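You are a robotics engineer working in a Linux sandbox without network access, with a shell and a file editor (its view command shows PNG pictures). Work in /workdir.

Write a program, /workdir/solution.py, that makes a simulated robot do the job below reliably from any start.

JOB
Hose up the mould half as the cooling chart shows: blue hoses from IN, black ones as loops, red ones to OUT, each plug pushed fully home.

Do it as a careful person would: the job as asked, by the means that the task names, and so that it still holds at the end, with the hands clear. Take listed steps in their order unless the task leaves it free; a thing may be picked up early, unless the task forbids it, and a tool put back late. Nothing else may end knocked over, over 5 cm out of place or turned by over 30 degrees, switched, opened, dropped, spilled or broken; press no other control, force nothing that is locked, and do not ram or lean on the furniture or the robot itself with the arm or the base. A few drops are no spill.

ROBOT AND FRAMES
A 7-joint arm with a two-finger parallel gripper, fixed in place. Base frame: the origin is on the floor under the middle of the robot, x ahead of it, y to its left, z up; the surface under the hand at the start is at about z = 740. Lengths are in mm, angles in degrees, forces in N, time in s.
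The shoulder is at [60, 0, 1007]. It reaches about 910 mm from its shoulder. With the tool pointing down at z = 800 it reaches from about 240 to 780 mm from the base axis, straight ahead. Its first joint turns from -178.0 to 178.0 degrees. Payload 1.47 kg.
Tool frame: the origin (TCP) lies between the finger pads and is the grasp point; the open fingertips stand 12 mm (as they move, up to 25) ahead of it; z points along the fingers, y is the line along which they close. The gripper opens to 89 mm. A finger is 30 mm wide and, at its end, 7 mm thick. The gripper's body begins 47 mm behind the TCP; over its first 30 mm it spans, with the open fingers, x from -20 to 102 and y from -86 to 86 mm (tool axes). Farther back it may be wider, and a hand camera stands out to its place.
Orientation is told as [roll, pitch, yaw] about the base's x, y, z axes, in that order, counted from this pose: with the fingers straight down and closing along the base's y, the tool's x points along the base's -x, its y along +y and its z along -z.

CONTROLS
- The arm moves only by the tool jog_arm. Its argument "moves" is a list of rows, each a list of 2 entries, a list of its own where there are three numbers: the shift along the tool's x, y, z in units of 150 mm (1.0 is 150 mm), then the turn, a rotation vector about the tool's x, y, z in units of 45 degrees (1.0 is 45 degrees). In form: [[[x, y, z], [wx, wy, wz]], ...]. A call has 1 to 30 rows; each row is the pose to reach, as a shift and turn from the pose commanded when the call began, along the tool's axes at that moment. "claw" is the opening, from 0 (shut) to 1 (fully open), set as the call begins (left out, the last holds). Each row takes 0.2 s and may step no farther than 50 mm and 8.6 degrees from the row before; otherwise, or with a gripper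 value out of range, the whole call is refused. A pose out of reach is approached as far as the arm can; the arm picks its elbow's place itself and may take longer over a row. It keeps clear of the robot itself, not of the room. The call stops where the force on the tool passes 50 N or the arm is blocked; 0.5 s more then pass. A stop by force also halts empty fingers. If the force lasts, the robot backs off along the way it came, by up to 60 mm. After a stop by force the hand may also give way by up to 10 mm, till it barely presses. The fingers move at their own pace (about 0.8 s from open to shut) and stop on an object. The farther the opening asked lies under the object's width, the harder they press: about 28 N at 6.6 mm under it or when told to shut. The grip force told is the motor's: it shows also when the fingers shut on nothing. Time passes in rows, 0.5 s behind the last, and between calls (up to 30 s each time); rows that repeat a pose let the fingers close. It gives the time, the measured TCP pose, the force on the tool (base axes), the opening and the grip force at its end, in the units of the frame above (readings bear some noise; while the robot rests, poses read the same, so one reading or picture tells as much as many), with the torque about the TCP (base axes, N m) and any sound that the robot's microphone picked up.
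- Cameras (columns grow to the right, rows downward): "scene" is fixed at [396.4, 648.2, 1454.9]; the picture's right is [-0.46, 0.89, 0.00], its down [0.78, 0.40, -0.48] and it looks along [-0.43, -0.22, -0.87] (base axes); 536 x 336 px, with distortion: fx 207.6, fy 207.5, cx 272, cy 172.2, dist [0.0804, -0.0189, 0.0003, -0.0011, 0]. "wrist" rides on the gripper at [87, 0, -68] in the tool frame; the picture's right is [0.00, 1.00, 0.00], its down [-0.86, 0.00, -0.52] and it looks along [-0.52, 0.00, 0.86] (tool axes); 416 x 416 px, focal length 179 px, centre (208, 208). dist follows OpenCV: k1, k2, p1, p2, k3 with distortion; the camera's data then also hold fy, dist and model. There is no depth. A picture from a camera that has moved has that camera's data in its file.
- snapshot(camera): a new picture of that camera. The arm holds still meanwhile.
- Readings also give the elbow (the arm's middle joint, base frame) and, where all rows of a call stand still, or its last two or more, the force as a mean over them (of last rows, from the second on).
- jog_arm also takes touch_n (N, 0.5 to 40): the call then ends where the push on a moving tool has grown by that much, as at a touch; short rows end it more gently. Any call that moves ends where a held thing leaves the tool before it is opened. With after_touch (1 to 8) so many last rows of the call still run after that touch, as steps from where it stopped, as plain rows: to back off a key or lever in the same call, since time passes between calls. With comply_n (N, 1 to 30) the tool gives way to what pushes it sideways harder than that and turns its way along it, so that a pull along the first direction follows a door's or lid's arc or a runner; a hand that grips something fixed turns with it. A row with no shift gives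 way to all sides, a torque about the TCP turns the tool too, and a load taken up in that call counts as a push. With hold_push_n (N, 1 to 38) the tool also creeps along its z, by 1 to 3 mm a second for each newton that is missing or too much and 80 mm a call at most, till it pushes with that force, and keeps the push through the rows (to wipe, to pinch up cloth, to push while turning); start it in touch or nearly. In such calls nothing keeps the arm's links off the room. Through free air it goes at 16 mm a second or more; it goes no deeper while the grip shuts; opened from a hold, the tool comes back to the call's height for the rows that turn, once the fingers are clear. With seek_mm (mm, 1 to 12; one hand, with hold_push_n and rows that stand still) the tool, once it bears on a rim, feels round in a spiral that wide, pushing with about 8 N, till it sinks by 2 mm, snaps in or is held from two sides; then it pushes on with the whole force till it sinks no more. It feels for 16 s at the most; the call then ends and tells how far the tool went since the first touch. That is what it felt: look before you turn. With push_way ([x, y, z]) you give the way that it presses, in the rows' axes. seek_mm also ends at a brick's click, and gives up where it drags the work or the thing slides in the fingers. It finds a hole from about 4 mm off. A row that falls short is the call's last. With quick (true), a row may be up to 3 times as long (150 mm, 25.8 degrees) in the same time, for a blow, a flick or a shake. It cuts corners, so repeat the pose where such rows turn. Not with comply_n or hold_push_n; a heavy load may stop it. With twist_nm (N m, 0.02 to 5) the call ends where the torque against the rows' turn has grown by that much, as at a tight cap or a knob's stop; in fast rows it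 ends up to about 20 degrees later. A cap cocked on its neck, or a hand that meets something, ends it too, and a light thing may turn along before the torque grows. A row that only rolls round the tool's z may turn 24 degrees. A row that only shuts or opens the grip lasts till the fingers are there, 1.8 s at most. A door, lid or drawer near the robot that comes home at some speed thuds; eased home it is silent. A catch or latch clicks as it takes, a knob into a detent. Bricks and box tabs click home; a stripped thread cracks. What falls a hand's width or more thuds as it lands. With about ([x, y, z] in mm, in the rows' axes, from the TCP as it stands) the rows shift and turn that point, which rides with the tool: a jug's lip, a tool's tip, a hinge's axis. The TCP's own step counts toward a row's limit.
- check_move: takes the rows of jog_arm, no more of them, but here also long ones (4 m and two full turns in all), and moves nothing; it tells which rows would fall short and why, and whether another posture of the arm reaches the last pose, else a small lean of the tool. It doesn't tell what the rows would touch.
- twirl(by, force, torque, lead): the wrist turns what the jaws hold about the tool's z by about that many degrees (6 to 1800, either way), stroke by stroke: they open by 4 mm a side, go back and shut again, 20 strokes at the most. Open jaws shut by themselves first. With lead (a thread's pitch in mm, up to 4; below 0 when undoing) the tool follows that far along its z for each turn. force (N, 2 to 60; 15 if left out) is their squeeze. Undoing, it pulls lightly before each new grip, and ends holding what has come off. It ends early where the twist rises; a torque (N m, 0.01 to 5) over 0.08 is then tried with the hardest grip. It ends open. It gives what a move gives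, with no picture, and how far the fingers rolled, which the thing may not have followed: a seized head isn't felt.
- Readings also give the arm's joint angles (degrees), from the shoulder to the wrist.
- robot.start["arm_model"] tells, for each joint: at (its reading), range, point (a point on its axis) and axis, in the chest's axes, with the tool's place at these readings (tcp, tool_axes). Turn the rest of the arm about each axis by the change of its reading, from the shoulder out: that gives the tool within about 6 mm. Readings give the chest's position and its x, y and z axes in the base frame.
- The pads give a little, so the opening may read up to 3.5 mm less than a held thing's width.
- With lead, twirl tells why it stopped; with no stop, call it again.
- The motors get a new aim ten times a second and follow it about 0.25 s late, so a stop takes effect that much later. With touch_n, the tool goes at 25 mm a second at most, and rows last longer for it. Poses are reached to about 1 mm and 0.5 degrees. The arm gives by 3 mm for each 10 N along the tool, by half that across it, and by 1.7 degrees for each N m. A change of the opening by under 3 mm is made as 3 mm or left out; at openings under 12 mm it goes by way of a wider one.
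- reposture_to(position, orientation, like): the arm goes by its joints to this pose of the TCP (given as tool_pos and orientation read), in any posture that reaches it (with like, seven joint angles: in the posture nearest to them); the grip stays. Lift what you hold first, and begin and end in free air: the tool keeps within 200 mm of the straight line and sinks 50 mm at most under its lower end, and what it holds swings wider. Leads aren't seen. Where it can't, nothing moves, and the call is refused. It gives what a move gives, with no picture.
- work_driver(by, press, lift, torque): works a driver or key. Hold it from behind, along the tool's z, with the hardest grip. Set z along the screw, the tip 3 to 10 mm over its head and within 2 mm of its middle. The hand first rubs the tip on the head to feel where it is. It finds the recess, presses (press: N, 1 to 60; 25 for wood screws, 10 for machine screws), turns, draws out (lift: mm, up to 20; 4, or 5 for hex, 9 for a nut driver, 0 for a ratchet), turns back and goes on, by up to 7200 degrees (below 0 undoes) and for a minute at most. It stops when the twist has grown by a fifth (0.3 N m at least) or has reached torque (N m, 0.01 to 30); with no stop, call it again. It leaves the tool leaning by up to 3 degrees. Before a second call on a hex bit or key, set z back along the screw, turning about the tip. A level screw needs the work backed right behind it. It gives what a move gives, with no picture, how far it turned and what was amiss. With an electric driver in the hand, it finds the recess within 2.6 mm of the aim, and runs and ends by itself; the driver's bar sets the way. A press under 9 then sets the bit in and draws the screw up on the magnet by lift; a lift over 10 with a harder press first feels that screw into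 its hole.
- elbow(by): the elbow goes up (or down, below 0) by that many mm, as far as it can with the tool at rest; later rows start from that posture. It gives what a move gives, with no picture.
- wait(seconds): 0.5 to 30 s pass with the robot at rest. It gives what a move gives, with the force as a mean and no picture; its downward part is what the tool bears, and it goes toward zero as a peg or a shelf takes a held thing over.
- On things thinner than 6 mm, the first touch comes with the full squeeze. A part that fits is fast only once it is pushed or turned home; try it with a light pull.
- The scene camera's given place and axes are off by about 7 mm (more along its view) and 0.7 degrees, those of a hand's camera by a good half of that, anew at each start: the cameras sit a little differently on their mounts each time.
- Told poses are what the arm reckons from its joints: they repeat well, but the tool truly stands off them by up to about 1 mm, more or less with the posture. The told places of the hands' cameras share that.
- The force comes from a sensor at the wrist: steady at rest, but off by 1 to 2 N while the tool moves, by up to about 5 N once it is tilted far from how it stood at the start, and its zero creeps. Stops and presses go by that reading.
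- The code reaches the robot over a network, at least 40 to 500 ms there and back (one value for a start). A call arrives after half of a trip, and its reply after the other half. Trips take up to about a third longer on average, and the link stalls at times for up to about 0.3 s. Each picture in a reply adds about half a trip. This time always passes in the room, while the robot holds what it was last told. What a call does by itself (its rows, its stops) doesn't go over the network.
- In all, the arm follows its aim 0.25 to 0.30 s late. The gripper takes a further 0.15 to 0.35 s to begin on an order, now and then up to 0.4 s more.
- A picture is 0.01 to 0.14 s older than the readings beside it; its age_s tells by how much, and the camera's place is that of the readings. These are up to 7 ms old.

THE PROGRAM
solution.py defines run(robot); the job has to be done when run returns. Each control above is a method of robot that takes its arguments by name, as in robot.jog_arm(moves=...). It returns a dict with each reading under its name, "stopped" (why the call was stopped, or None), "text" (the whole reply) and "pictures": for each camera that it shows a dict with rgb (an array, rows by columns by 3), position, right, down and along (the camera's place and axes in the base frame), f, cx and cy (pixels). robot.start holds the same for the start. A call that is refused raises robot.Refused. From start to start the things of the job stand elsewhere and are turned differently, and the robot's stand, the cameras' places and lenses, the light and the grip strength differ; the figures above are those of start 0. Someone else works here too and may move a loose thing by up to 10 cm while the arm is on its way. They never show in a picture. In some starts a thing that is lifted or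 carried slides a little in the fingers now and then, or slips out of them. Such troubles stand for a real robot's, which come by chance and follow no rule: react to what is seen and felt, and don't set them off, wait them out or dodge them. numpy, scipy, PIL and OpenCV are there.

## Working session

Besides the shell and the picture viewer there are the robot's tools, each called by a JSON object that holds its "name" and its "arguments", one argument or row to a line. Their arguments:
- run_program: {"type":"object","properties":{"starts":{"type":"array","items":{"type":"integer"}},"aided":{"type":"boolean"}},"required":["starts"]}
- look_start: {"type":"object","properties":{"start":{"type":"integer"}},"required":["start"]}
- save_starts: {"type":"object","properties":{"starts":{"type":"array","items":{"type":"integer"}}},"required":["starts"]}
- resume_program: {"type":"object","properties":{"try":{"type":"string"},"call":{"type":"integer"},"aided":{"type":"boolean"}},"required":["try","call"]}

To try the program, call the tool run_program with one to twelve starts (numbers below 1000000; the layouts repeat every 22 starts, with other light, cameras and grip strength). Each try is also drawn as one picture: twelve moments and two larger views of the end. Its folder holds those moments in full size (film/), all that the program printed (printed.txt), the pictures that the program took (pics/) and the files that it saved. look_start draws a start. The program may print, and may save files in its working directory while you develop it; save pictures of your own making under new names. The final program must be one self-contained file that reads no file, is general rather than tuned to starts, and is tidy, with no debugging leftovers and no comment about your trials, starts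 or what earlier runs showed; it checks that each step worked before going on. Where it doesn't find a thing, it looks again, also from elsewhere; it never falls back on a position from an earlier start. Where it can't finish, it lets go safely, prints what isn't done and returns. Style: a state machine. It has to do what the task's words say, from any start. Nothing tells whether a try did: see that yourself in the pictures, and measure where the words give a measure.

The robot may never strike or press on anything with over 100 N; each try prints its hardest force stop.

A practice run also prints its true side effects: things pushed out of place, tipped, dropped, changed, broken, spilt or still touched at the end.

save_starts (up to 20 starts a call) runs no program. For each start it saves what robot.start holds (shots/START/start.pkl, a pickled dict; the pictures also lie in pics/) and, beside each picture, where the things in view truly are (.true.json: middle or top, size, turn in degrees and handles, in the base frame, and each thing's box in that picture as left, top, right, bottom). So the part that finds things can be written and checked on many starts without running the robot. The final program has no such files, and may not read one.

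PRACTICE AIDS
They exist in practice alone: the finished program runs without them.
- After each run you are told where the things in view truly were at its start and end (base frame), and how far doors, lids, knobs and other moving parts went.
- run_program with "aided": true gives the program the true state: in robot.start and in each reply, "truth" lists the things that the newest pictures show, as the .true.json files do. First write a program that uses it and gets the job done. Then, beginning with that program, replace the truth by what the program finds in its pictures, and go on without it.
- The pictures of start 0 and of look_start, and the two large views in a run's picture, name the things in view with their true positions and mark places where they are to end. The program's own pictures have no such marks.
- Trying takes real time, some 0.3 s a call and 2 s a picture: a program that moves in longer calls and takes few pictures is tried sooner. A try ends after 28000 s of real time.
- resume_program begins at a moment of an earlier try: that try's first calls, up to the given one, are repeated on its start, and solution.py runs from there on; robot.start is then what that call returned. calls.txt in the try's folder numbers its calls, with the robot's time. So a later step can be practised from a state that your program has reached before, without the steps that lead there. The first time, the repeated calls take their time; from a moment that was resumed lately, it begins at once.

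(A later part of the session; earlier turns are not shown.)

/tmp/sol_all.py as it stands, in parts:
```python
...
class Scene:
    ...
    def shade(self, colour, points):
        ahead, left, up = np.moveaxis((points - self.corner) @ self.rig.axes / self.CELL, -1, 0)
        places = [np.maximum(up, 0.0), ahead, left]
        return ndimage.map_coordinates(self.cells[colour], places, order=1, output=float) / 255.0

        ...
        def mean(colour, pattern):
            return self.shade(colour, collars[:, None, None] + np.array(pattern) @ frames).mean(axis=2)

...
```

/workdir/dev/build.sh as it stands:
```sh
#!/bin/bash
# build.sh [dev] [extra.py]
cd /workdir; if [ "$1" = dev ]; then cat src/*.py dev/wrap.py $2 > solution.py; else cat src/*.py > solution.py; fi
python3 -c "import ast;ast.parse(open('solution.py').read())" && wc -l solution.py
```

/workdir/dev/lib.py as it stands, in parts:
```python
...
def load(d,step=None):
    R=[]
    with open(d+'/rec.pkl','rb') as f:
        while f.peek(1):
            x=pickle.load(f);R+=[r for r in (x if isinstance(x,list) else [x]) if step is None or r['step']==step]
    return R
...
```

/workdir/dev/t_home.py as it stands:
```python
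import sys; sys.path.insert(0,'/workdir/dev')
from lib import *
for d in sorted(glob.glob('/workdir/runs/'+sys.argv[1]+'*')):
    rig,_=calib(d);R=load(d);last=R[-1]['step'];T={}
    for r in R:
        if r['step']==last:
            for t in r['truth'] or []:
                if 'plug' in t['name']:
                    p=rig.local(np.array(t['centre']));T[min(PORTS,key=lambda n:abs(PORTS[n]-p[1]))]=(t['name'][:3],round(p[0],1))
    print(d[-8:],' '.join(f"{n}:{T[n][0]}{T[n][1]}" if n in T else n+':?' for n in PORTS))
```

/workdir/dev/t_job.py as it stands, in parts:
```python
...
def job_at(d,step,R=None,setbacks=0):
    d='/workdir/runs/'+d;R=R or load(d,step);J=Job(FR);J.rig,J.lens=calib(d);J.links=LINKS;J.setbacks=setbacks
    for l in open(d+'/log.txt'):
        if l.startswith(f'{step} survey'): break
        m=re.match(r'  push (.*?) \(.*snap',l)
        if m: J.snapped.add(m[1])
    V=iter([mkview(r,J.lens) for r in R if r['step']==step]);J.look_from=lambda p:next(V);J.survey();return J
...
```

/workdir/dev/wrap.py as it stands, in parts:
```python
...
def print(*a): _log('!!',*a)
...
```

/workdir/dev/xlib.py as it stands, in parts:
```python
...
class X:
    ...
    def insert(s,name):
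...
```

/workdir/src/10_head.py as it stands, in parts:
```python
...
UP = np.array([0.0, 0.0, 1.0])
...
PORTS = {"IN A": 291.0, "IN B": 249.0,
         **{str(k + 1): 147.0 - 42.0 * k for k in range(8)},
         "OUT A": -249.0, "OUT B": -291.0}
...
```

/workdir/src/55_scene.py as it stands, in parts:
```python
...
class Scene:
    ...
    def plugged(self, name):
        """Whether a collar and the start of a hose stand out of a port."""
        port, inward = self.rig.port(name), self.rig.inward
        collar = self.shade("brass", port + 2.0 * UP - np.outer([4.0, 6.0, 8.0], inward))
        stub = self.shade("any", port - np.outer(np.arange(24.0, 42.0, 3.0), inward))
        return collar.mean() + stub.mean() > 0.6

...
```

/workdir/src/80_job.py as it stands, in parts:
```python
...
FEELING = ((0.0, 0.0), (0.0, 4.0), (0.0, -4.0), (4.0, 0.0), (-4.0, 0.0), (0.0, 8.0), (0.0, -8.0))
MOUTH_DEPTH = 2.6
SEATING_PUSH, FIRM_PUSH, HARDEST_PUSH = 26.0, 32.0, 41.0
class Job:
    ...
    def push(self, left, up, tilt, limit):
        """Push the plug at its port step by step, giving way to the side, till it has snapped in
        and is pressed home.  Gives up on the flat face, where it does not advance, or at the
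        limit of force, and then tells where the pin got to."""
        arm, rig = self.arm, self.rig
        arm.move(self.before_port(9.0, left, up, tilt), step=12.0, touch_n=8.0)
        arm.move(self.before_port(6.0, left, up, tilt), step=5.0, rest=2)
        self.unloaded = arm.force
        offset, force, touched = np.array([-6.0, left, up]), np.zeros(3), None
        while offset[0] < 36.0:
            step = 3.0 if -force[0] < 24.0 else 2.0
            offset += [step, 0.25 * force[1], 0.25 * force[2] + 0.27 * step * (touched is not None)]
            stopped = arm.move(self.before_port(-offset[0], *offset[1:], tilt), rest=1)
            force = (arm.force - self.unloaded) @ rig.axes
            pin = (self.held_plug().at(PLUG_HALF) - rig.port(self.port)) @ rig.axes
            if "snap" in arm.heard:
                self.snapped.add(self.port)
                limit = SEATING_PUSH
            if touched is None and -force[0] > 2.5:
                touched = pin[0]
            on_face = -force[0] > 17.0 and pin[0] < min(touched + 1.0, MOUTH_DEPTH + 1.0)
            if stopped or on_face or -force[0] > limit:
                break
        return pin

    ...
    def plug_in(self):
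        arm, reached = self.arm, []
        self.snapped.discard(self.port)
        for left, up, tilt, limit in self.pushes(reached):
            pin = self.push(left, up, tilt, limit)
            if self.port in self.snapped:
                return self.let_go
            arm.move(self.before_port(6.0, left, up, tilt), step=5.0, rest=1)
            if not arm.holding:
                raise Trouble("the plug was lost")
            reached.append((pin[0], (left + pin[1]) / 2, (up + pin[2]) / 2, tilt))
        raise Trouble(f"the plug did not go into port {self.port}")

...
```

{"name": "run_program", "arguments": {
  "starts": [89,92,94,95,99,103,108,109],
  "aided": true
}}

```text
start 89: the program ran to its end; ended at 1922 s after 984 calls; force stops 0; side effects: none; picture: runs/028_start89/film.png
truly, at the start (base frame, mm): blue hose middle [327.0, 461.0, 744.0]; blue hose plug middle [193.0, 581.0, 748.0], turned 45.0 degrees; blue hose plug middle [461.0, 341.0, 748.0], turned -116.0 degrees; blue hose middle [291.0, 570.0, 744.0]; blue hose plug middle [165.0, 698.0, 748.0], turned 42.0 degrees; blue hose plug middle [417.0, 442.0, 748.0], turned -120.0 degrees; black hose middle [229.0, 388.0, 744.0]; black hose plug middle [106.0, 473.0, 748.0], turned 53.0 degrees; black hose plug middle [352.0, 302.0, 748.0], turned -120.0 degrees; black hose middle [499.0, 112.0, 744.0]; black hose plug middle [391.0, 215.0, 748.0], turned 44.0 degrees; black hose plug middle [607.0, 8.0, 748.0], turned -129.0 degrees; red hose middle [603.0, 64.0, 744.0]; red hose plug middle [460.0, 172.0, 748.0], turned 50.0 degrees; red hose plug middle [747.0, -44.0, 748.0], turned 49.0 degrees; red hose middle [607.0, 206.0, 744.0]
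truly, at the end (base frame, mm): blue hose middle [326.0, 422.0, 777.0]; blue hose plug middle [449.0, 420.0, 788.0], turned -27.0 degrees; blue hose plug middle [318.0, 551.0, 788.0], turned 138.0 degrees; blue hose middle [278.0, 464.0, 774.0]; blue hose plug middle [288.0, 581.0, 788.0], turned 116.0 degrees; blue hose plug middle [390.0, 479.0, 788.0], turned -46.0 degrees; black hose middle [411.0, 349.0, 779.0]; black hose plug middle [420.0, 449.0, 788.0], turned -41.0 degrees; black hose plug middle [509.0, 360.0, 788.0], turned -50.0 degrees; black hose middle [473.0, 288.0, 780.0]; black hose plug middle [568.0, 301.0, 788.0], turned 122.0 degrees; black hose plug middle [479.0, 390.0, 788.0], turned 138.0 degrees; red hose middle [546.0, 203.0, 779.0]; red hose plug middle [539.0, 331.0, 788.0], turned 134.0 degrees; red hose plug middle [670.0, 199.0, 788.0], turned -49.0 degrees; red hose middle [587.0, 153.0, 781.0]

start 92: the program ran to its end; ended at 1831 s after 980 calls; force stops 0; side effects: none; picture: runs/028_start92/film.png
truly, at the start (base frame, mm): blue hose middle [345.0, 511.0, 744.0]; blue hose plug middle [263.0, 671.0, 748.0], turned 24.0 degrees; blue hose plug middle [427.0, 351.0, 748.0], turned -105.0 degrees; blue hose middle [428.0, 419.0, 747.0]; blue hose plug middle [305.0, 549.0, 748.0], turned 36.0 degrees; blue hose plug middle [547.0, 284.0, 748.0], turned -138.0 degrees; black hose middle [370.0, 314.0, 744.0]; black hose plug middle [231.0, 370.0, 748.0], turned 66.0 degrees; black hose plug middle [508.0, 257.0, 748.0], turned -107.0 degrees; black hose middle [573.0, -6.0, 744.0]; black hose plug middle [457.0, 89.0, 748.0], turned 49.0 degrees; black hose plug middle [688.0, -102.0, 748.0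], turned -125.0 degrees; red hose middle [743.0, 63.0, 744.0]; red hose plug middle [619.0, 192.0, 748.0], turned 41.0 degrees; red hose plug middle [868.0, -67.0, 748.0], turned 39.0 degrees; red hose middle [701.0, 38.0, 744.0]
truly, at the end (base frame, mm): blue hose middle [348.0, 393.0, 773.0]; blue hose plug middle [461.0, 408.0, 788.0], turned 131.0 degrees; blue hose plug middle [359.0, 510.0, 788.0], turned -62.0 degrees; blue hose middle [396.0, 353.0, 777.0]; blue hose plug middle [389.0, 481.0, 788.0], turned 134.0 degrees; blue hose plug middle [520.0, 349.0, 788.0], turned -53.0 degrees; black hose middle [483.0, 278.0, 780.0]; black hose plug middle [580.0, 290.0, 788.0], turned 132.0 degrees; black hose plug middle [490.0, 379.0, 788.0], turned -142.0 degrees; black hose middle [543.0, 218.0, 781.0]; black hose plug middle [550.0, 319.0, 788.0], turned 133.0 degrees; black hose plug middle [639.0, 230.0, 788.0], turned -47.0 degrees; red hose middle [655.0, 86.0, 782.0]; red hose plug middle [669.0, 201.0, 788.0], turned 135.0 degrees; red hose plug middle [771.0, 99.0, 788.0], turned 135.0 degrees; red hose middle [617.0, 131.0, 780.0]

start 94: the program ran to its end; ended at 1753 s after 1022 calls; force stops 0; side effects: none; picture: runs/028_start94/film.png
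truly, at the start (base frame, mm): blue hose middle [476.0, 379.0, 745.0]; blue hose plug middle [331.0, 486.0, 748.0], turned -126.0 degrees; blue hose plug middle [626.0, 280.0, 748.0], turned 56.0 degrees; blue hose middle [351.0, 489.0, 744.0]; blue hose plug middle [204.0, 593.0, 748.0], turned 52.0 degrees; blue hose plug middle [497.0, 385.0, 748.0], turned -78.0 degrees; black hose middle [364.0, 359.0, 744.0]; black hose plug middle [237.0, 439.0, 748.0], turned 56.0 degrees; black hose plug middle [490.0, 278.0, 748.0], turned -117.0 degrees; black hose middle [590.0, 54.0, 744.0]; black hose plug middle [466.0, 137.0, 748.0], turned 54.0 degrees; black hose plug middle [715.0, -30.0, 748.0], turned -119.0 degrees; red hose middle [673.0, 41.0, 744.0]; red hose plug middle [529.0, 149.0, 748.0], turned 50.0 degrees; red hose plug middle [816.0, -67.0, 748.0], turned 49.0 degrees; red hose middle [598.0, 119.0, 744.0]
truly, at the end (base frame, mm): blue hose middle [385.0, 428.0, 773.0]; blue hose plug middle [496.0, 444.0, 788.0], turned 21.0 degrees; blue hose plug middle [394.0, 545.0, 788.0], turned 137.0 degrees; blue hose middle [432.0, 388.0, 776.0]; blue hose plug middle [556.0, 385.0, 788.0], turned 1.0 degrees; blue hose plug middle [424.0, 516.0, 788.0], turned 138.0 degrees; black hose middle [520.0, 312.0, 779.0]; black hose plug middle [526.0, 414.0, 788.0], turned -43.0 degrees; black hose plug middle [615.0, 325.0, 788.0], turned -110.0 degrees; black hose middle [576.0, 254.0, 780.0]; black hose plug middle [585.0, 355.0, 788.0], turned -41.0 degrees; black hose plug middle [674.0, 266.0, 788.0], turned -77.0 degrees; red hose middle [694.0, 117.0, 780.0]; red hose plug middle [806.0, 134.0, 788.0], turned -41.0 degrees; red hose plug middle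 [704.0, 236.0, 788.0], turned 128.0 degrees; red hose middle [652.0, 167.0, 779.0]

start 95: the program ran to its end; ended at 1908 s after 1058 calls; force stops 0; side effects: none; picture: runs/028_start95/film.png
truly, at the start (base frame, mm): blue hose middle [662.0, 81.0, 744.0]; blue hose plug middle [701.0, 257.0, 748.0], turned -15.0 degrees; blue hose plug middle [623.0, -94.0, 748.0], turned -177.0 degrees; blue hose middle [624.0, -2.0, 744.0]; blue hose plug middle [662.0, 173.0, 748.0], turned -15.0 degrees; blue hose plug middle [587.0, -178.0, 748.0], turned -176.0 degrees; black hose middle [475.0, 91.0, 744.0]; black hose plug middle [461.0, 240.0, 748.0], turned 3.0 degrees; black hose plug middle [489.0, -58.0, 748.0], turned -170.0 degrees; black hose middle [469.0, -455.0, 747.0]; black hose plug middle [448.0, -307.0, 748.0], turned 0.0 degrees; black hose plug middle [484.0, -605.0, 748.0], turned -172.0 degrees; red hose middle [464.0, -417.0, 745.0]; red hose plug middle [510.0, -243.0, 748.0], turned 172.0 degrees; red hose plug middle [431.0, -592.0, 748.0], turned -7.0 degrees; red hose middle [649.0, -361.0, 744.0]
truly, at the end (base frame, mm): blue hose middle [579.0, -30.0, 776.0]; blue hose plug middle [665.0, 65.0, 788.0], turned -67.0 degrees; blue hose plug middle [665.0, -121.0, 788.0], turned -92.0 degrees; blue hose middle [575.0, 32.0, 773.0]; blue hose plug middle [665.0, -37.0, 788.0], turned 0.0 degrees; blue hose plug middle [664.0, 107.0, 787.0], turned -96.0 degrees; black hose middle [589.0, -147.0, 779.0]; black hose plug middle [665.0, -79.0, 788.0], turned -89.0 degrees; black hose plug middle [665.0, -205.0, 788.0], turned -117.0 degrees; black hose middle [589.0, -230.0, 779.0]; black hose plug middle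 [665.0, -289.0, 787.0], turned -85.0 degrees; black hose plug middle [665.0, -163.0, 788.0], turned -91.0 degrees; red hose middle [574.0, -407.0, 781.0]; red hose plug middle [665.0, -475.0, 788.0], turned -87.0 degrees; red hose plug middle [665.0, -331.0, 788.0], turned -81.0 degrees; red hose middle [578.0, -342.0, 779.0]

start 99: the program ran to its end; ended at 1413 s after 857 calls; force stops 0; side effects: none; picture: runs/028_start99/film.png
truly, at the start (base frame, mm): blue hose middle [340.0, 559.0, 744.0]; blue hose plug middle [241.0, 710.0, 748.0], turned 31.0 degrees; blue hose plug middle [438.0, 409.0, 748.0], turned -131.0 degrees; blue hose middle [177.0, 481.0, 747.0]; blue hose plug middle [322.0, 375.0, 748.0], turned -124.0 degrees; black hose middle [146.0, 519.0, 746.0]; black hose plug middle [233.0, 397.0, 748.0], turned -137.0 degrees; black hose middle [476.0, 231.0, 744.0]; black hose plug middle [374.0, 340.0, 748.0], turned 41.0 degrees; black hose plug middle [578.0, 121.0, 748.0], turned -132.0 degrees; red hose middle [502.0, 272.0, 744.0]; red hose plug middle [373.0, 397.0, 748.0], turned 43.0 degrees; red hose plug middle [631.0, 146.0, 748.0], turned 37.0 degrees; red hose middle [655.0, 194.0, 745.0]; red hose plug middle [504.0, 293.0, 748.0], turned -121.0 degrees; red hose plug middle [811.0, 105.0, 748.0], turned 61.0 degrees
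truly, at the end (base frame, mm): blue hose middle [325.0, 494.0, 777.0]; blue hose plug middle [449.0, 490.0, 788.0], turned 131.0 degrees; blue hose plug middle [318.0, 622.0, 788.0], turned -52.0 degrees; blue hose middle [278.0, 535.0, 773.0]; blue hose plug middle [390.0, 550.0, 788.0], turned -43.0 degrees; blue hose plug middle [288.0, 652.0, 788.0], turned -50.0 degrees; black hose middle [473.0, 359.0, 779.0]; black hose plug middle [479.0, 461.0, 788.0], turned -43.0 degrees; black hose plug middle [568.0, 372.0, 788.0], turned -46.0 degrees; black hose middle [412.0, 419.0, 780.0]; black hose plug middle [509.0, 431.0, 788.0], turned 131.0 degrees; black hose plug middle [420.0, 520.0, 788.0], turned -56.0 degrees; red hose middle [546.0, 273.0, 779.0]; red hose plug middle [539.0, 401.0, 788.0], turned -43.0 degrees; red hose plug middle [670.0, 270.0, 788.0], turned -50.0 degrees; red hose middle [583.0, 227.0, 783.0]

start 103: the program ran to its end; ended at 1803 s after 1013 calls; force stops 0; side effects: none; picture: runs/028_start103/film.png
truly, at the start (base frame, mm): blue hose middle [245.0, 582.0, 744.0]; blue hose plug middle [115.0, 707.0, 748.0], turned 44.0 degrees; blue hose plug middle [376.0, 458.0, 748.0], turned -118.0 degrees; blue hose middle [191.0, 480.0, 744.0]; blue hose plug middle [56.0, 597.0, 748.0], turned -119.0 degrees; blue hose plug middle [313.0, 348.0, 748.0], turned 12.0 degrees; black hose middle [165.0, 456.0, 747.0]; black hose plug middle [32.0, 521.0, 748.0], turned -121.0 degrees; black hose plug middle [310.0, 432.0, 748.0], turned 79.0 degrees; black hose middle [400.0, 203.0, 744.0]; black hose plug middle [304.0, 318.0, 748.0], turned 38.0 degrees; black hose plug middle [495.0, 88.0, 748.0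], turned -135.0 degrees; red hose middle [635.0, 134.0, 744.0]; red hose plug middle [538.0, 285.0, 748.0], turned -147.0 degrees; red hose plug middle [731.0, -18.0, 748.0], turned 33.0 degrees; red hose middle [597.0, 214.0, 747.0]
truly, at the end (base frame, mm): blue hose middle [286.0, 462.0, 779.0]; blue hose plug middle [414.0, 455.0, 788.0], turned -49.0 degrees; blue hose plug middle [283.0, 587.0, 788.0], turned -44.0 degrees; blue hose middle [243.0, 499.0, 773.0]; blue hose plug middle [355.0, 514.0, 788.0], turned -33.0 degrees; blue hose plug middle [253.0, 616.0, 788.0], turned -47.0 degrees; black hose middle [437.0, 325.0, 781.0]; black hose plug middle [533.0, 336.0, 788.0], turned 131.0 degrees; black hose plug middle [444.0, 426.0, 788.0], turned -46.0 degrees; black hose middle [378.0, 384.0, 783.0]; black hose plug middle [474.0, 396.0, 788.0], turned 132.0 degrees; black hose plug middle [384.0, 485.0, 788.0], turned -34.0 degrees; red hose middle [510.0, 238.0, 779.0]; red hose plug middle [635.0, 235.0, 788.0], turned 133.0 degrees; red hose plug middle [503.0, 366.0, 788.0], turned 139.0 degrees; red hose middle [552.0, 188.0, 780.0]

start 108: the program ran to its end; ended at 1900 s after 995 calls; force stops 0; side effects: none; picture: runs/028_start108/film.png
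truly, at the start (base frame, mm): blue hose middle [499.0, 90.0, 747.0]; blue hose plug middle [468.0, 265.0, 748.0], turned -147.0 degrees; blue hose plug middle [495.0, -89.0, 748.0], turned -9.0 degrees; blue hose middle [476.0, 122.0, 744.0]; blue hose plug middle [531.0, 293.0, 748.0], turned -21.0 degrees; blue hose plug middle [424.0, -50.0, 748.0], turned 168.0 degrees; black hose middle [401.0, 254.0, 744.0]; black hose plug middle [394.0, 105.0, 748.0], turned -177.0 degrees; black hose middle [319.0, -213.0, 750.0]; black hose plug middle [344.0, -66.0, 748.0], turned -14.0 degrees; black hose plug middle [300.0, -362.0, 748.0], turned 177.0 degrees; red hose middle [352.0, -220.0, 745.0]; red hose plug middle [291.0, -51.0, 748.0], turned 20.0 degrees; red hose plug middle [392.0, -395.0, 748.0], turned -169.0 degrees; red hose middle [456.0, -374.0, 744.0]; red hose plug middle [492.0, -198.0, 748.0], turned -14.0 degrees
truly, at the end (base frame, mm): blue hose middle [425.0, 131.0, 773.0]; blue hose plug middle [515.0, 63.0, 788.0], turned 88.0 degrees; blue hose plug middle [515.0, 207.0, 788.0], turned 91.0 degrees; blue hose middle [430.0, 69.0, 776.0]; blue hose plug middle [515.0, -21.0, 788.0], turned -81.0 degrees; blue hose plug middle [515.0, 165.0, 788.0], turned 91.0 degrees; black hose middle [437.0, -127.0, 784.0]; black hose plug middle [515.0, -189.0, 788.0], turned 74.0 degrees; black hose plug middle [515.0, -63.0, 788.0], turned 88.0 degrees; black hose middle [439.0, -41.0, 782.0]; black hose plug middle [515.0, -105.0, 788.0], turned -90.0 degrees; black hose plug middle [515.0, 21.0, 788.0], turned -89.0 degrees; red hose middle [429.0, -241.0, 780.0]; red hose plug middle [515.0, -147.0, 788.0], turned 91.0 degrees; red hose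 plug middle [515.0, -332.0, 788.0], turned -83.0 degrees; red hose middle [424.0, -307.0, 779.0]

start 109: the program ran to its end; ended at 1786 s after 915 calls; force stops 0; side effects: none; picture: runs/028_start109/film.png
truly, at the start (base frame, mm): blue hose middle [227.0, 573.0, 744.0]; blue hose plug middle [134.0, 727.0, 748.0], turned 29.0 degrees; blue hose plug middle [321.0, 420.0, 748.0], turned -133.0 degrees; blue hose middle [221.0, 423.0, 744.0]; blue hose plug middle [103.0, 558.0, 748.0], turned 38.0 degrees; blue hose plug middle [340.0, 288.0, 748.0], turned -134.0 degrees; black hose middle [154.0, 476.0, 746.0]; black hose plug middle [37.0, 570.0, 748.0], turned 51.0 degrees; black hose plug middle [267.0, 378.0, 748.0], turned -116.0 degrees; black hose middle [398.0, 161.0, 744.0]; black hose plug middle [277.0, 249.0, 748.0], turned 52.0 degrees; black hose plug middle [519.0, 73.0, 748.0], turned -121.0 degrees; red hose middle [596.0, 113.0, 744.0]; red hose plug middle [434.0, 190.0, 748.0], turned 62.0 degrees; red hose plug middle [758.0, 36.0, 748.0], turned 60.0 degrees; red hose middle [652.0, 204.0, 744.0]
truly, at the end (base frame, mm): blue hose middle [242.0, 500.0, 775.0]; blue hose plug middle [355.0, 515.0, 788.0], turned 134.0 degrees; blue hose plug middle [253.0, 616.0, 788.0], turned -131.0 degrees; blue hose middle [289.0, 459.0, 777.0]; blue hose plug middle [414.0, 455.0, 788.0], turned 130.0 degrees; blue hose plug middle [283.0, 587.0, 788.0], turned -56.0 degrees; black hose middle [434.0, 328.0, 781.0]; black hose plug middle [444.0, 425.0, 788.0], turned 135.0 degrees; black hose plug middle [533.0, 336.0, 788.0], turned 135.0 degrees; black hose middle [377.0, 384.0, 778.0]; black hose plug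 middle [384.0, 485.0, 788.0], turned 29.0 degrees; black hose plug middle [474.0, 396.0, 788.0], turned -46.0 degrees; red hose middle [510.0, 238.0, 783.0]; red hose plug middle [503.0, 366.0, 788.0], turned 137.0 degrees; red hose plug middle [635.0, 235.0, 788.0], turned 136.0 degrees; red hose middle [552.0, 188.0, 783.0]
```

```bash
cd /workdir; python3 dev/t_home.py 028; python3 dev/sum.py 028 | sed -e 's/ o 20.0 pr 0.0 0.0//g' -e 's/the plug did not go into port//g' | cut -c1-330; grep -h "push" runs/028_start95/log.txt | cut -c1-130
```

```text
start103 IN A:blu-9.6 IN B:blu-8.9 1:blu-9.7 2:bla-9.7 3:blu-9.7 4:bla-9.0 5:bla-9.0 6:red-9.7 7:bla-9.7 8:? OUT A:red-9.0 OUT B:?
start108 IN A:blu-10.2 IN B:blu-10.2 1:blu-10.1 2:bla-10.1 3:blu-10.1 4:bla-10.1 5:bla-10.0 6:red-10.0 7:bla-10.0 8:red-10.0 OUT A:red-9.9 OUT B:red-9.9
start109 IN A:blu-9.5 IN B:blu-8.8 1:blu-8.8 2:bla-9.5 3:blu-9.6 4:bla-9.6 5:bla-8.9 6:red-9.6 7:bla-9.6 8:red-8.9 OUT A:red-8.9 OUT B:red-8.9
_start89 IN A:blu-10.5 IN B:blu-10.5 1:blu-10.6 2:bla-10.6 3:blu-10.6 4:bla-10.6 5:bla-10.7 6:red-10.0 7:bla-10.7 8:? OUT A:red-10.8 OUT B:?
_start92 IN A:blu-10.1 IN B:blu-9.4 1:blu-10.0 2:bla-10.0 3:blu-10.0 4:bla-10.0 5:bla-9.3 6:? 7:bla-9.9 8:red-9.2 OUT A:red-9.2 OUT B:red-9.2
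_start94 IN A:blu-8.8 IN B:blu-8.1 1:blu-8.1 2:bla-8.2 3:blu-7.5 4:bla-8.2 5:bla-8.2 6:? 7:bla-8.3 8:red-8.3 OUT A:? OUT B:red-8.4
_start95 IN A:blu-9.4 IN B:blu-8.4 1:blu-8.4 2:bla-8.4 3:blu-8.4 4:bla-8.5 5:bla-8.5 6:red-8.5 7:bla-8.5 8:red-8.5 OUT A:red-9.5 OUT B:red-8.5
_start99 IN A:blu-10.3 IN B:blu-10.3 1:blu-10.2 2:bla-10.2 3:blu-10.9 4:bla-10.2 5:bla-10.2 6:red-10.2 7:bla-10.2 8:red-10.2 OUT A:red-10.1 OUT B:red-10.1
== 028_start103 T 1803
 s4(12) blu[-44,451,-40]y89c0.4>IN A FAKE miss push IN A (7.0,3.0,0.0,20.0) [0.1,7.4,2.0] -3.6:0 -0.3:-0 0.2:4 0.2:11 0.2:14 0.1:21 !! plug_in:  IN A set_down [-37,298,20] [-111,348,-20] 
 s13(12) blu[-163,415,-40]y102c0.0>IN A pull !! lay: FAKE slide stop: touch [-161,366,-12] [0.1,0.6,-0.2] set_down [-73,290,53] [-161,366,-12] 
 s30(11) drag [-196,90,-41] [-5.0,50.0,0.0] cost [0.5,0.9] 
 s41(10) blu[-131,365,-40]y83c0.0>3 pull !! lay: FAKE slide set_down [-73,63,52] [-110,13,-20] 
 s65(8) bla[-184,43,-40]y87c0.0>2 !! lay: FAKE slide set_down [-74,104,52] [-211,180,-20] 
 s89(6) bla[-243,374,-40]y120c0.1>4 pull !! lay: FAKE slide set_down [-73,21,53] [-185,96,-20] 
 s129(2) drag [-7,-366,-39] [-132.0,28.0,0.0] cost [0.6,1.2] 
 s150(0) !! All hoses are plugged in. mem 302
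 snap 22 26 25 25 24 18 24 20 27 26 25 22
== 028_start108 T 1899
 s4(12) blu[-57,349,-40]y108c0.2>1 slide 2.25 [10.5,18.2] [11.2,0.4,18.8] push 1 (0.0,0.0,0.0,32.0) [0.3,-0.3,-0.9] -4.1:0 -0.5:0 0.4:4 0.5:10 0.4:14 0.3:18 push 1 (0.0,4.0,4.8,32.0) [9.4,0.3,1.9] 1.5:6 2.5:10 3.9:14 4.3:18 4.8:21 5.2:24 9.4:20snap 9.4:27 
 s20(10) blu[-101,34,-40]y-104c0.4>3 pull !! lay: FAKE slide set_down [-73,63,52] [-110,13,-20] 
 s53(7) bla[-156,-103,-40]y-96c0.8>5 stop: touch [-155,-94,-18] [-0.1,0.1,-0.3] ok19 
 s60(6) drag [-116,412,-44] [-40.0,29.0,0.0] cost [0.6,0.8] 
 s65(6) drag [-159,458,-40] [-40.0,-29.0,0.0] cost [0.5,0.8] 
 s70(6) bla[-205,488,-41]y94c1.5>7 !! lay: FAKE slide set_down [-73,-104,52] [-110,-154,-21] 
 s87(5) bla[-197,88,-40]y111c0.7>4 !! loop: FAKE slide set_down [-73,21,51] [-110,-53,-21] heard thud 
 s100(4) red[-129,-310,-40]y-80c0.0>6 !! lay: FAKE slide set_down [-74,-64,52] [-185,-14,-20] 
 s140(0) !! All hoses are plugged in. mem 300
 snap 25 22 19 20 19 25 22 20 26 30 27
== 028_start109 T 1786
 s4(12) blu[-101,104,-39]y-104c0.0>IN A !! take: FAKE slide set_down [-98,114,2] [-98,114,-20] 
 s51(7) bla[-204,-87,-39]y-112c0.3>5 FAKE miss push 5 (7.0,3.0,0.0,20.0) [0.8,7.1,1.6] -10.0:0 -6.3:-1 -3.3:0 -1.1:1 0.7:5 0.7:10 0.8:15 0.8:23 !! plug_in:  5 set_down [-38,-14,20] [-111,-15,-21] 
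 s65(6) bla[-172,410,-39]y97c0.8>7 pull !! lay: FAKE slide set_down [-72,-105,52] [-110,-154,-21] 
 s73(6) bla[-198,119,-40]y101c0.1>7 !! lay: FAKE slide set_down [-74,-106,51] [-112,-181,-21] 
 s113(2) drag [3,-369,-44] [-181.0,38.0,0.0] cost [1.0,1.9] 
 s134(0) !! All hoses are plugged in. mem 302
 snap 19 20 21 17 17 21 31 22 20 17 26 20
== 028_start89 T 1922
 s4(12) blu[-78,359,-40]y93c0.0>1 !! lay: FAKE slide set_down [-73,147,52] [-110,96,-19] 
 s21(11) blu[-224,42,-40]y-110c0.0>1 FAKE miss push 1 (7.0,3.0,0.0,20.0) [-0.4,6.8,0.6] -9.1:-0 -6.1:-0 -3.2:-0 -0.5:-0 -0.4:5 -0.5:13 -0.4:16 -0.4:21 !! plug_in:  1 set_down [-36,153,19] [-111,178,-20] heard thud 
 s28(11) blu[-247,69,-41]y-113c0.1>1 !! take: FAKE slide set_down [-240,86,2] [-241,86,-20] 
 s65(7) bla[-208,166,-41]y116c0.0>2 FAKE miss push 2 (7.0,3.0,0.0,20.0) [-0.4,8.4,3.0] -8.7:-0 -5.9:-0 -2.7:0 -0.5:2 -0.5:9 -0.4:16 -0.4:20 !! plug_in:  2 set_down [-36,113,21] [-110,38,-20] 
 s72(7) bla[-172,143,-41]y91c1.3>2 !! loop: FAKE slide set_down [-73,105,52] [-136,55,-20] 
 s78(7) drag [-170,73,-40] [-25.0,-43.0,0.0] cost [0.6,0.8] 
 s121(2) drag [0,-364,-40] [-132.0,28.0,0.0] o 26.0 pr 0.0 -9.0 cost [1.1,1.8] 
 s142(0) !! All hoses are plugged in. mem 300
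 snap 20 18 27 21 29 26 24 17 23 17 19 25
== 028_start92 T 1831
 s13(11) blu[-185,24,-40]y-100c0.0>1 !! take: FAKE slide set_down [-183,40,3] [-182,40,-20] 
 s18(11) blu[-184,30,-39]y-99c0.8>1 !! loop: FAKE slide set_down [-73,148,53] [-110,198,-19] 
 s31(10) blu[-18,354,-40]y94c0.6>IN B pull !! lay: FAKE slide set_down [-73,248,52] [-134,323,-20] 
 s39(10) blu[-181,-10,-39]y-79c0.0>IN B !! lay: FAKE slide set_down [-73,249,52] [-134,324,-20] 
 s56(9) blu[-186,-16,-39]y-99c0.0>3 !! loop: FAKE slide set_down [-73,62,53] [-160,38,-20] 
 s101(4) drag [-107,-153,-43] [-25.0,-43.0,0.0] cost [0.5,0.8] 
 s122(2) drag [-61,-338,-44] [-150.0,109.0,0.0] cost [1.2,2.2] 
 s143(0) !! All hoses are plugged in. mem 299
 snap 25 18 22 18 26 26 27 28 20 25 28 21
== 028_start94 T 1753
 s4(12) drag [-77,152,-44] [-45.0,-78.0,0.0] cost [1.2,2.2] 
 s9(12) drag [-134,136,-44] [46.0,-20.0,0.0] cost [0.6,1.0] 
 s39(9) blu[-145,336,-39]y86c0.1>IN B push IN B (0.0,0.0,0.0,32.0) [2.4,1.6,-0.6] -7.5:0 -3.9:-0 -1.3:0 2.1:0 2.2:6 2.4:12 2.3:16 2.4:22 push IN B (0.0,4.0,4.8,32.0) [11.8,-0.6,1.6] 3.7:5 4.6:8 5.9:12 6.6:17 7.0:20 11.6:15snap 11.7:23 11.8:27 
 s62(6) bla[-247,-49,-39]y103c0.2>7 !! lay: FAKE slide set_down [-72,-104,53] [-110,-155,-19] 
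 s70(6) bla[-106,-163,-40]y-60c0.0>7 FAKE miss push 7 (7.0,3.0,0.0,20.0) [0.9,6.1,2.4] -9.5:0 -6.0:-0 -3.4:0 -0.2:-0 0.9:5 0.9:11 0.9:18 !! plug_in:  7 set_down [-37,-98,19] [-110,-174,-20] 
 s88(5) bla[-192,92,-39]y109c0.0>4 !! loop: FAKE slide set_down [-73,21,53] [-110,-54,-20] heard thud 
 s94(5) drag [-200,41,-38] [15.0,48.0,0.0] o 26.0 pr -15.0 9.0 cost [1.9,2.2] 
 s98(5) bla[-177,70,-39]y92c0.2>4 !! loop: FAKE slide set_down [-72,22,52] [-110,-53,-19] heard thud 
 s111(4) red[-212,19,-38]y104c0.0>OUT A !! take: FAKE slide set_down [-208,5,3] [-208,6,-21] 
 s149(0) !! All hoses are plugged in. mem 300
 snap 27 22 29 28 21 18 21 21 20 25 26
== 028_start95 T 1907
 s4(12) blu[-88,6,-39]y-102c0.2>IN A !! lay: FAKE slide set_down [-73,290,52] [-111,341,-21] 
 s12(12) blu[-176,16,-39]y-75c0.0>IN A !! lay: FAKE slide set_down [-72,290,52] [-110,340,-20] 
 s36(10) drag [15,367,-44] [-181.0,38.0,0.0] cost [0.6,1.5] 
 s50(9) blu[-197,-14,-38]y-101c0.0>3 !! loop: FAKE slide set_down [-71,62,52] [-110,62,-20] 
 s63(8) drag [-37,-5,-39] [-73.0,-53.0,0.0] o 26.0 pr 15.0 22.0 cost [2.1,2.6] 
 s83(6) bla[-226,-123,-40]y101c0.3>7 !! lay: FAKE slide set_down [-71,-105,53] [-135,-180,-20] 
 s91(6) bla[-131,-189,-40]y-60c0.0>7 push 7 (0.0,0.0,0.0,32.0) [1.2,-0.4,-1.6] -9.0:-0 -6.1:-0 -2.8:-0 -0.6:0 1.0:3 1.0:7 1.0:15 1.2:19 push 7 (0.0,4.0,4.8,32.0) [10.2,0.0,1.5] 2.2:1 3.4:6 4.9:10 5.6:15 6.4:18 10.0:15snap 10.2:21 10.2:27 
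 s107(4) drag [-81,-142,-44] [-45.0,-78.0,0.0] cost [0.7,1.2] 
 s121(3) red[-193,9,-39]y93c0.0>6 FAKE miss push 6 (7.0,3.0,0.0,20.0) [1.4,6.7,2.1] -8.7:0 -5.6:0 -3.1:-0 -0.2:-0 1.4:5 1.4:10 1.5:16 1.4:23 !! plug_in:  6 set_down [-37,-56,20] [-110,-155,-20] heard thud 
 s128(3) drag [-170,-30,-38] [-25.0,43.0,0.0] o 26.0 pr -15.0 0.0 cost [0.9,1.2] 
 s155(0) !! All hoses are plugged in. mem 301
 snap 23 20 23 27 21 27 21 24 24 14 20
== 028_start99 T 1413
 s36(8) bla[-170,9,-40]y89c0.2>2 !! lay: FAKE slide set_down [-73,105,54] [-135,330,-19] 
 s53(7) bla[-193,-93,-40]y-109c0.2>5 !! loop: FAKE slide set_down [-73,-22,53] [-185,-22,-20] 
 s75(5) bla[-196,91,-40]y111c0.0>4 !! take: FAKE slide set_down [-191,79,4] [-192,79,-20] 
 s103(2) drag [-65,-364,-44] [-109.0,79.0,0.0] cost [0.7,1.4] 
 s124(0) !! All hoses are plugged in. mem 300
 snap 20 24 17 22 17 23 28 25 27 21 27 23
  push IN A (0, 0) True 6.5:23 10.3:19snap 10.4:27
  push 1 (0, 0) True 6.7:20 11.1:16snap 11.1:21 11.2:29
  push IN B (0, 0) True 6.4:23 10.9:19snap 10.9:24 11.0:28
  push 3 (0, 0) True 6.7:27 10.8:20snap 10.8:26
  push 5 (0, 0) True 6.6:21 10.6:18snap 10.6:26 10.8:30
  push 2 (0, 0) True 6.5:27 10.4:20snap 10.3:25 10.4:31
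  push 7 (0.0, 0.0, 0.0, 32.0) [1.2, -0.4, -1.6] -9.0:-0 -6.1:-0 -2.8:-0 -0.6:0 1.0:3 1.0:7 1.0:15 1.2:19
  push 7 (0.0, 4.0, 4.8, 32.0) [10.2, 0.0, 1.5] 2.2:1 3.4:6 4.9:10 5.6:15 6.4:18 10.0:15snap 10.2:21 10.2:27
  push 4 (0, 0) True 6.4:21 10.7:16snap 10.7:24 10.8:28
  push OUT A (0, 0) True 7.2:24 10.8:19snap 10.9:23 10.9:30
  push 6 (7.0, 3.0, 0.0, 20.0) [1.4, 6.7, 2.1] -8.7:0 -5.6:0 -3.1:-0 -0.2:-0 1.4:5 1.4:10 1.5:16 1.4:23
  push 6 (0, 0) True 6.3:24 10.7:19snap 10.8:24 10.8:28
  push OUT B (0, 0) True 5.5:14 9.0:14snap 10.7:18 10.7:22 10.9:28
  push 8 (0, 0) True 7.1:20 10.8:18snap 10.9:24 10.9:27
```

```bash
cd /workdir && python3 - <<'E'
p='src/80_job.py';s=open(p).read()
s=s.replace("MOUTH_DEPTH = 2.6","MOUTH_DEPTH = 3.6").replace("min(touched + 1.0, MOUTH_DEPTH + 1.0)","min(touched + 1.0, MOUTH_DEPTH)")
open(p,'w').write(s)
E
cat > dev/t_seat.py <<'E'
import sys; sys.path.insert(0,'/workdir/dev')
from t_job import *
def score(sc,name):
    port,inward=sc.rig.port(name),sc.rig.inward
    return sc.shade("brass", port + 2.0 * UP - np.outer([4.0, 6.0, 8.0], inward)).mean()+sc.shade("any", port - np.outer(np.arange(24.0, 42.0, 3.0), inward)).mean()
def one(d):
    R=load(d);S=sorted({r['step'] for r in R if r['tag']=='survey'});o=d[-12:]
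    for st in (S[0],S[-1]):
        J=job_at(d.split('/')[-1],st,R);v=[score(J.scene,n) for n in PORTS];o+=f' | {min(v):.2f}..{max(v):.2f}'
    jumps=[]
    for a,b in zip(R,R[1:]):
        if a['truth'] and b['truth'] and (a['step']==b['step'] and a['tag'] in('survey','measure_rig') or b['step']<5):
            A=[t for t in a['truth'] if 'plug' not in t['name'] and 'hose' in t['name']];B=[t for t in b['truth'] if 'plug' not in t['name'] and 'hose' in t['name']]
            for t in B:
                same=[np.linalg.norm(np.array(t['centre'])-u['centre']) for u in A if u['name']==t['name']]
                if len(same)==2 and min(same)>8: jumps.append((b['step'],round(min(same))))
    return o+f' jumps {jumps}'
from multiprocessing import Pool
with Pool(2) as p:
    for o in p.map(one,sorted(glob.glob('/workdir/runs/02[678]_*'))): print(o)
E
python3 dev/t_seat.py
```

```text
/026_start77 | 0.01..0.19 | 1.29..1.82 jumps []
/026_start80 | 0.05..0.27 | 1.35..1.76 jumps []
/026_start81 | 0.07..0.41 | 1.37..1.79 jumps []
/026_start82 | 0.00..0.25 | 1.26..1.75 jumps []
/026_start83 | 0.03..0.23 | 1.35..1.77 jumps []
/026_start84 | 0.04..0.24 | 1.28..1.78 jumps []
/026_start85 | 0.05..0.24 | 1.22..1.74 jumps []
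/026_start86 | 0.08..0.48 | 1.35..1.77 jumps []
027_start101 | 0.02..0.29 | 1.20..1.73 jumps []
027_start104 | 0.00..0.44 | 1.38..1.78 jumps []
027_start106 | 0.03..0.24 | 1.32..1.75 jumps []
027_start108 | 0.05..0.42 | 1.29..1.78 jumps []
/027_start88 | 0.02..0.29 | 1.23..1.74 jumps []
/027_start91 | 0.00..0.33 | 1.27..1.72 jumps []
/027_start95 | 0.08..0.47 | 1.32..1.73 jumps []
/027_start96 | 0.00..0.34 | 1.21..1.71 jumps []
028_start103 | 0.02..0.29 | 1.21..1.75 jumps []
028_start108 | 0.08..0.41 | 1.29..1.81 jumps []
028_start109 | 0.00..0.34 | 1.32..1.79 jumps []
/028_start89 | 0.02..0.25 | 1.16..1.73 jumps []
/028_start92 | 0.02..0.34 | 1.28..1.73 jumps []
/028_start94 | 0.00..0.27 | 1.25..1.70 jumps []
/028_start95 | 0.08..0.46 | 1.32..1.72 jumps []
/028_start99 | 0.05..0.21 | 1.35..1.76 jumps []
```

```bash
cd /workdir && sed -i 's/return collar.mean() + stub.mean() > 0.6/return collar.mean() + stub.mean() > 0.8/' src/55_scene.py && dev/build.sh && awk 'length>118{print FILENAME":"FNR": "length": "$0}' src/*.py; python3 -m pyflakes solution.py 2>&1 | head; python3 - <<'E'
import ast,re,collections
s=open('/workdir/solution.py').read();t=ast.parse(s)
names=collections.Counter(re.findall(r'[A-Za-z_]\w*',s))
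for n in ast.walk(t):
    if isinstance(n,(ast.FunctionDef,ast.ClassDef)) and names[n.name]<2: print('unused def',n.name)
    if isinstance(n,ast.Name) and isinstance(n.ctx,ast.Store) and names[n.id]<2: print('unused name',n.id)
    if isinstance(n,ast.Attribute) and isinstance(n.ctx,ast.Store) and not any(isinstance(m,ast.Attribute) and isinstance(m.ctx,ast.Load) and m.attr==n.attr for m in ast.walk(t)): print('unread attr',n.attr)
for f in ast.walk(t):
    if isinstance(f,ast.FunctionDef):
        st={n.id for n in ast.walk(f) if isinstance(n,ast.Name) and isinstance(n.ctx,ast.Store)}|{a.arg for a in f.args.args}
        ld={n.id for n in ast.walk(f) if isinstance(n,ast.Name) and isinstance(n.ctx,ast.Load)}
        if st-ld-{'_','self'}: print(f.name,st-ld-{'_','self'})
E
```

```text
1721 solution.py
src/70_plan.py:123: 126:                  if self.path[k, 2] < scene.rig.bench + 24.0 and scene.shade(self.colour, self.path[k - 1:k + 2]).min() > 0.5]
src/80_job.py:217: 120:             self.lift_plan = cheapest(Lift(scene, hose, grip, others) for grip in grips if grip.cost <= max(cost, fair))
src/80_job.py:407: 120:                     goals.append((resting_cost(self.scene, spot, yaw + 180.0, self.held.pitch) + max(strain, 0.0) / 20.0
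python3.13: No module named pyflakes
unused def __str__
__init__ {'tally'}
```

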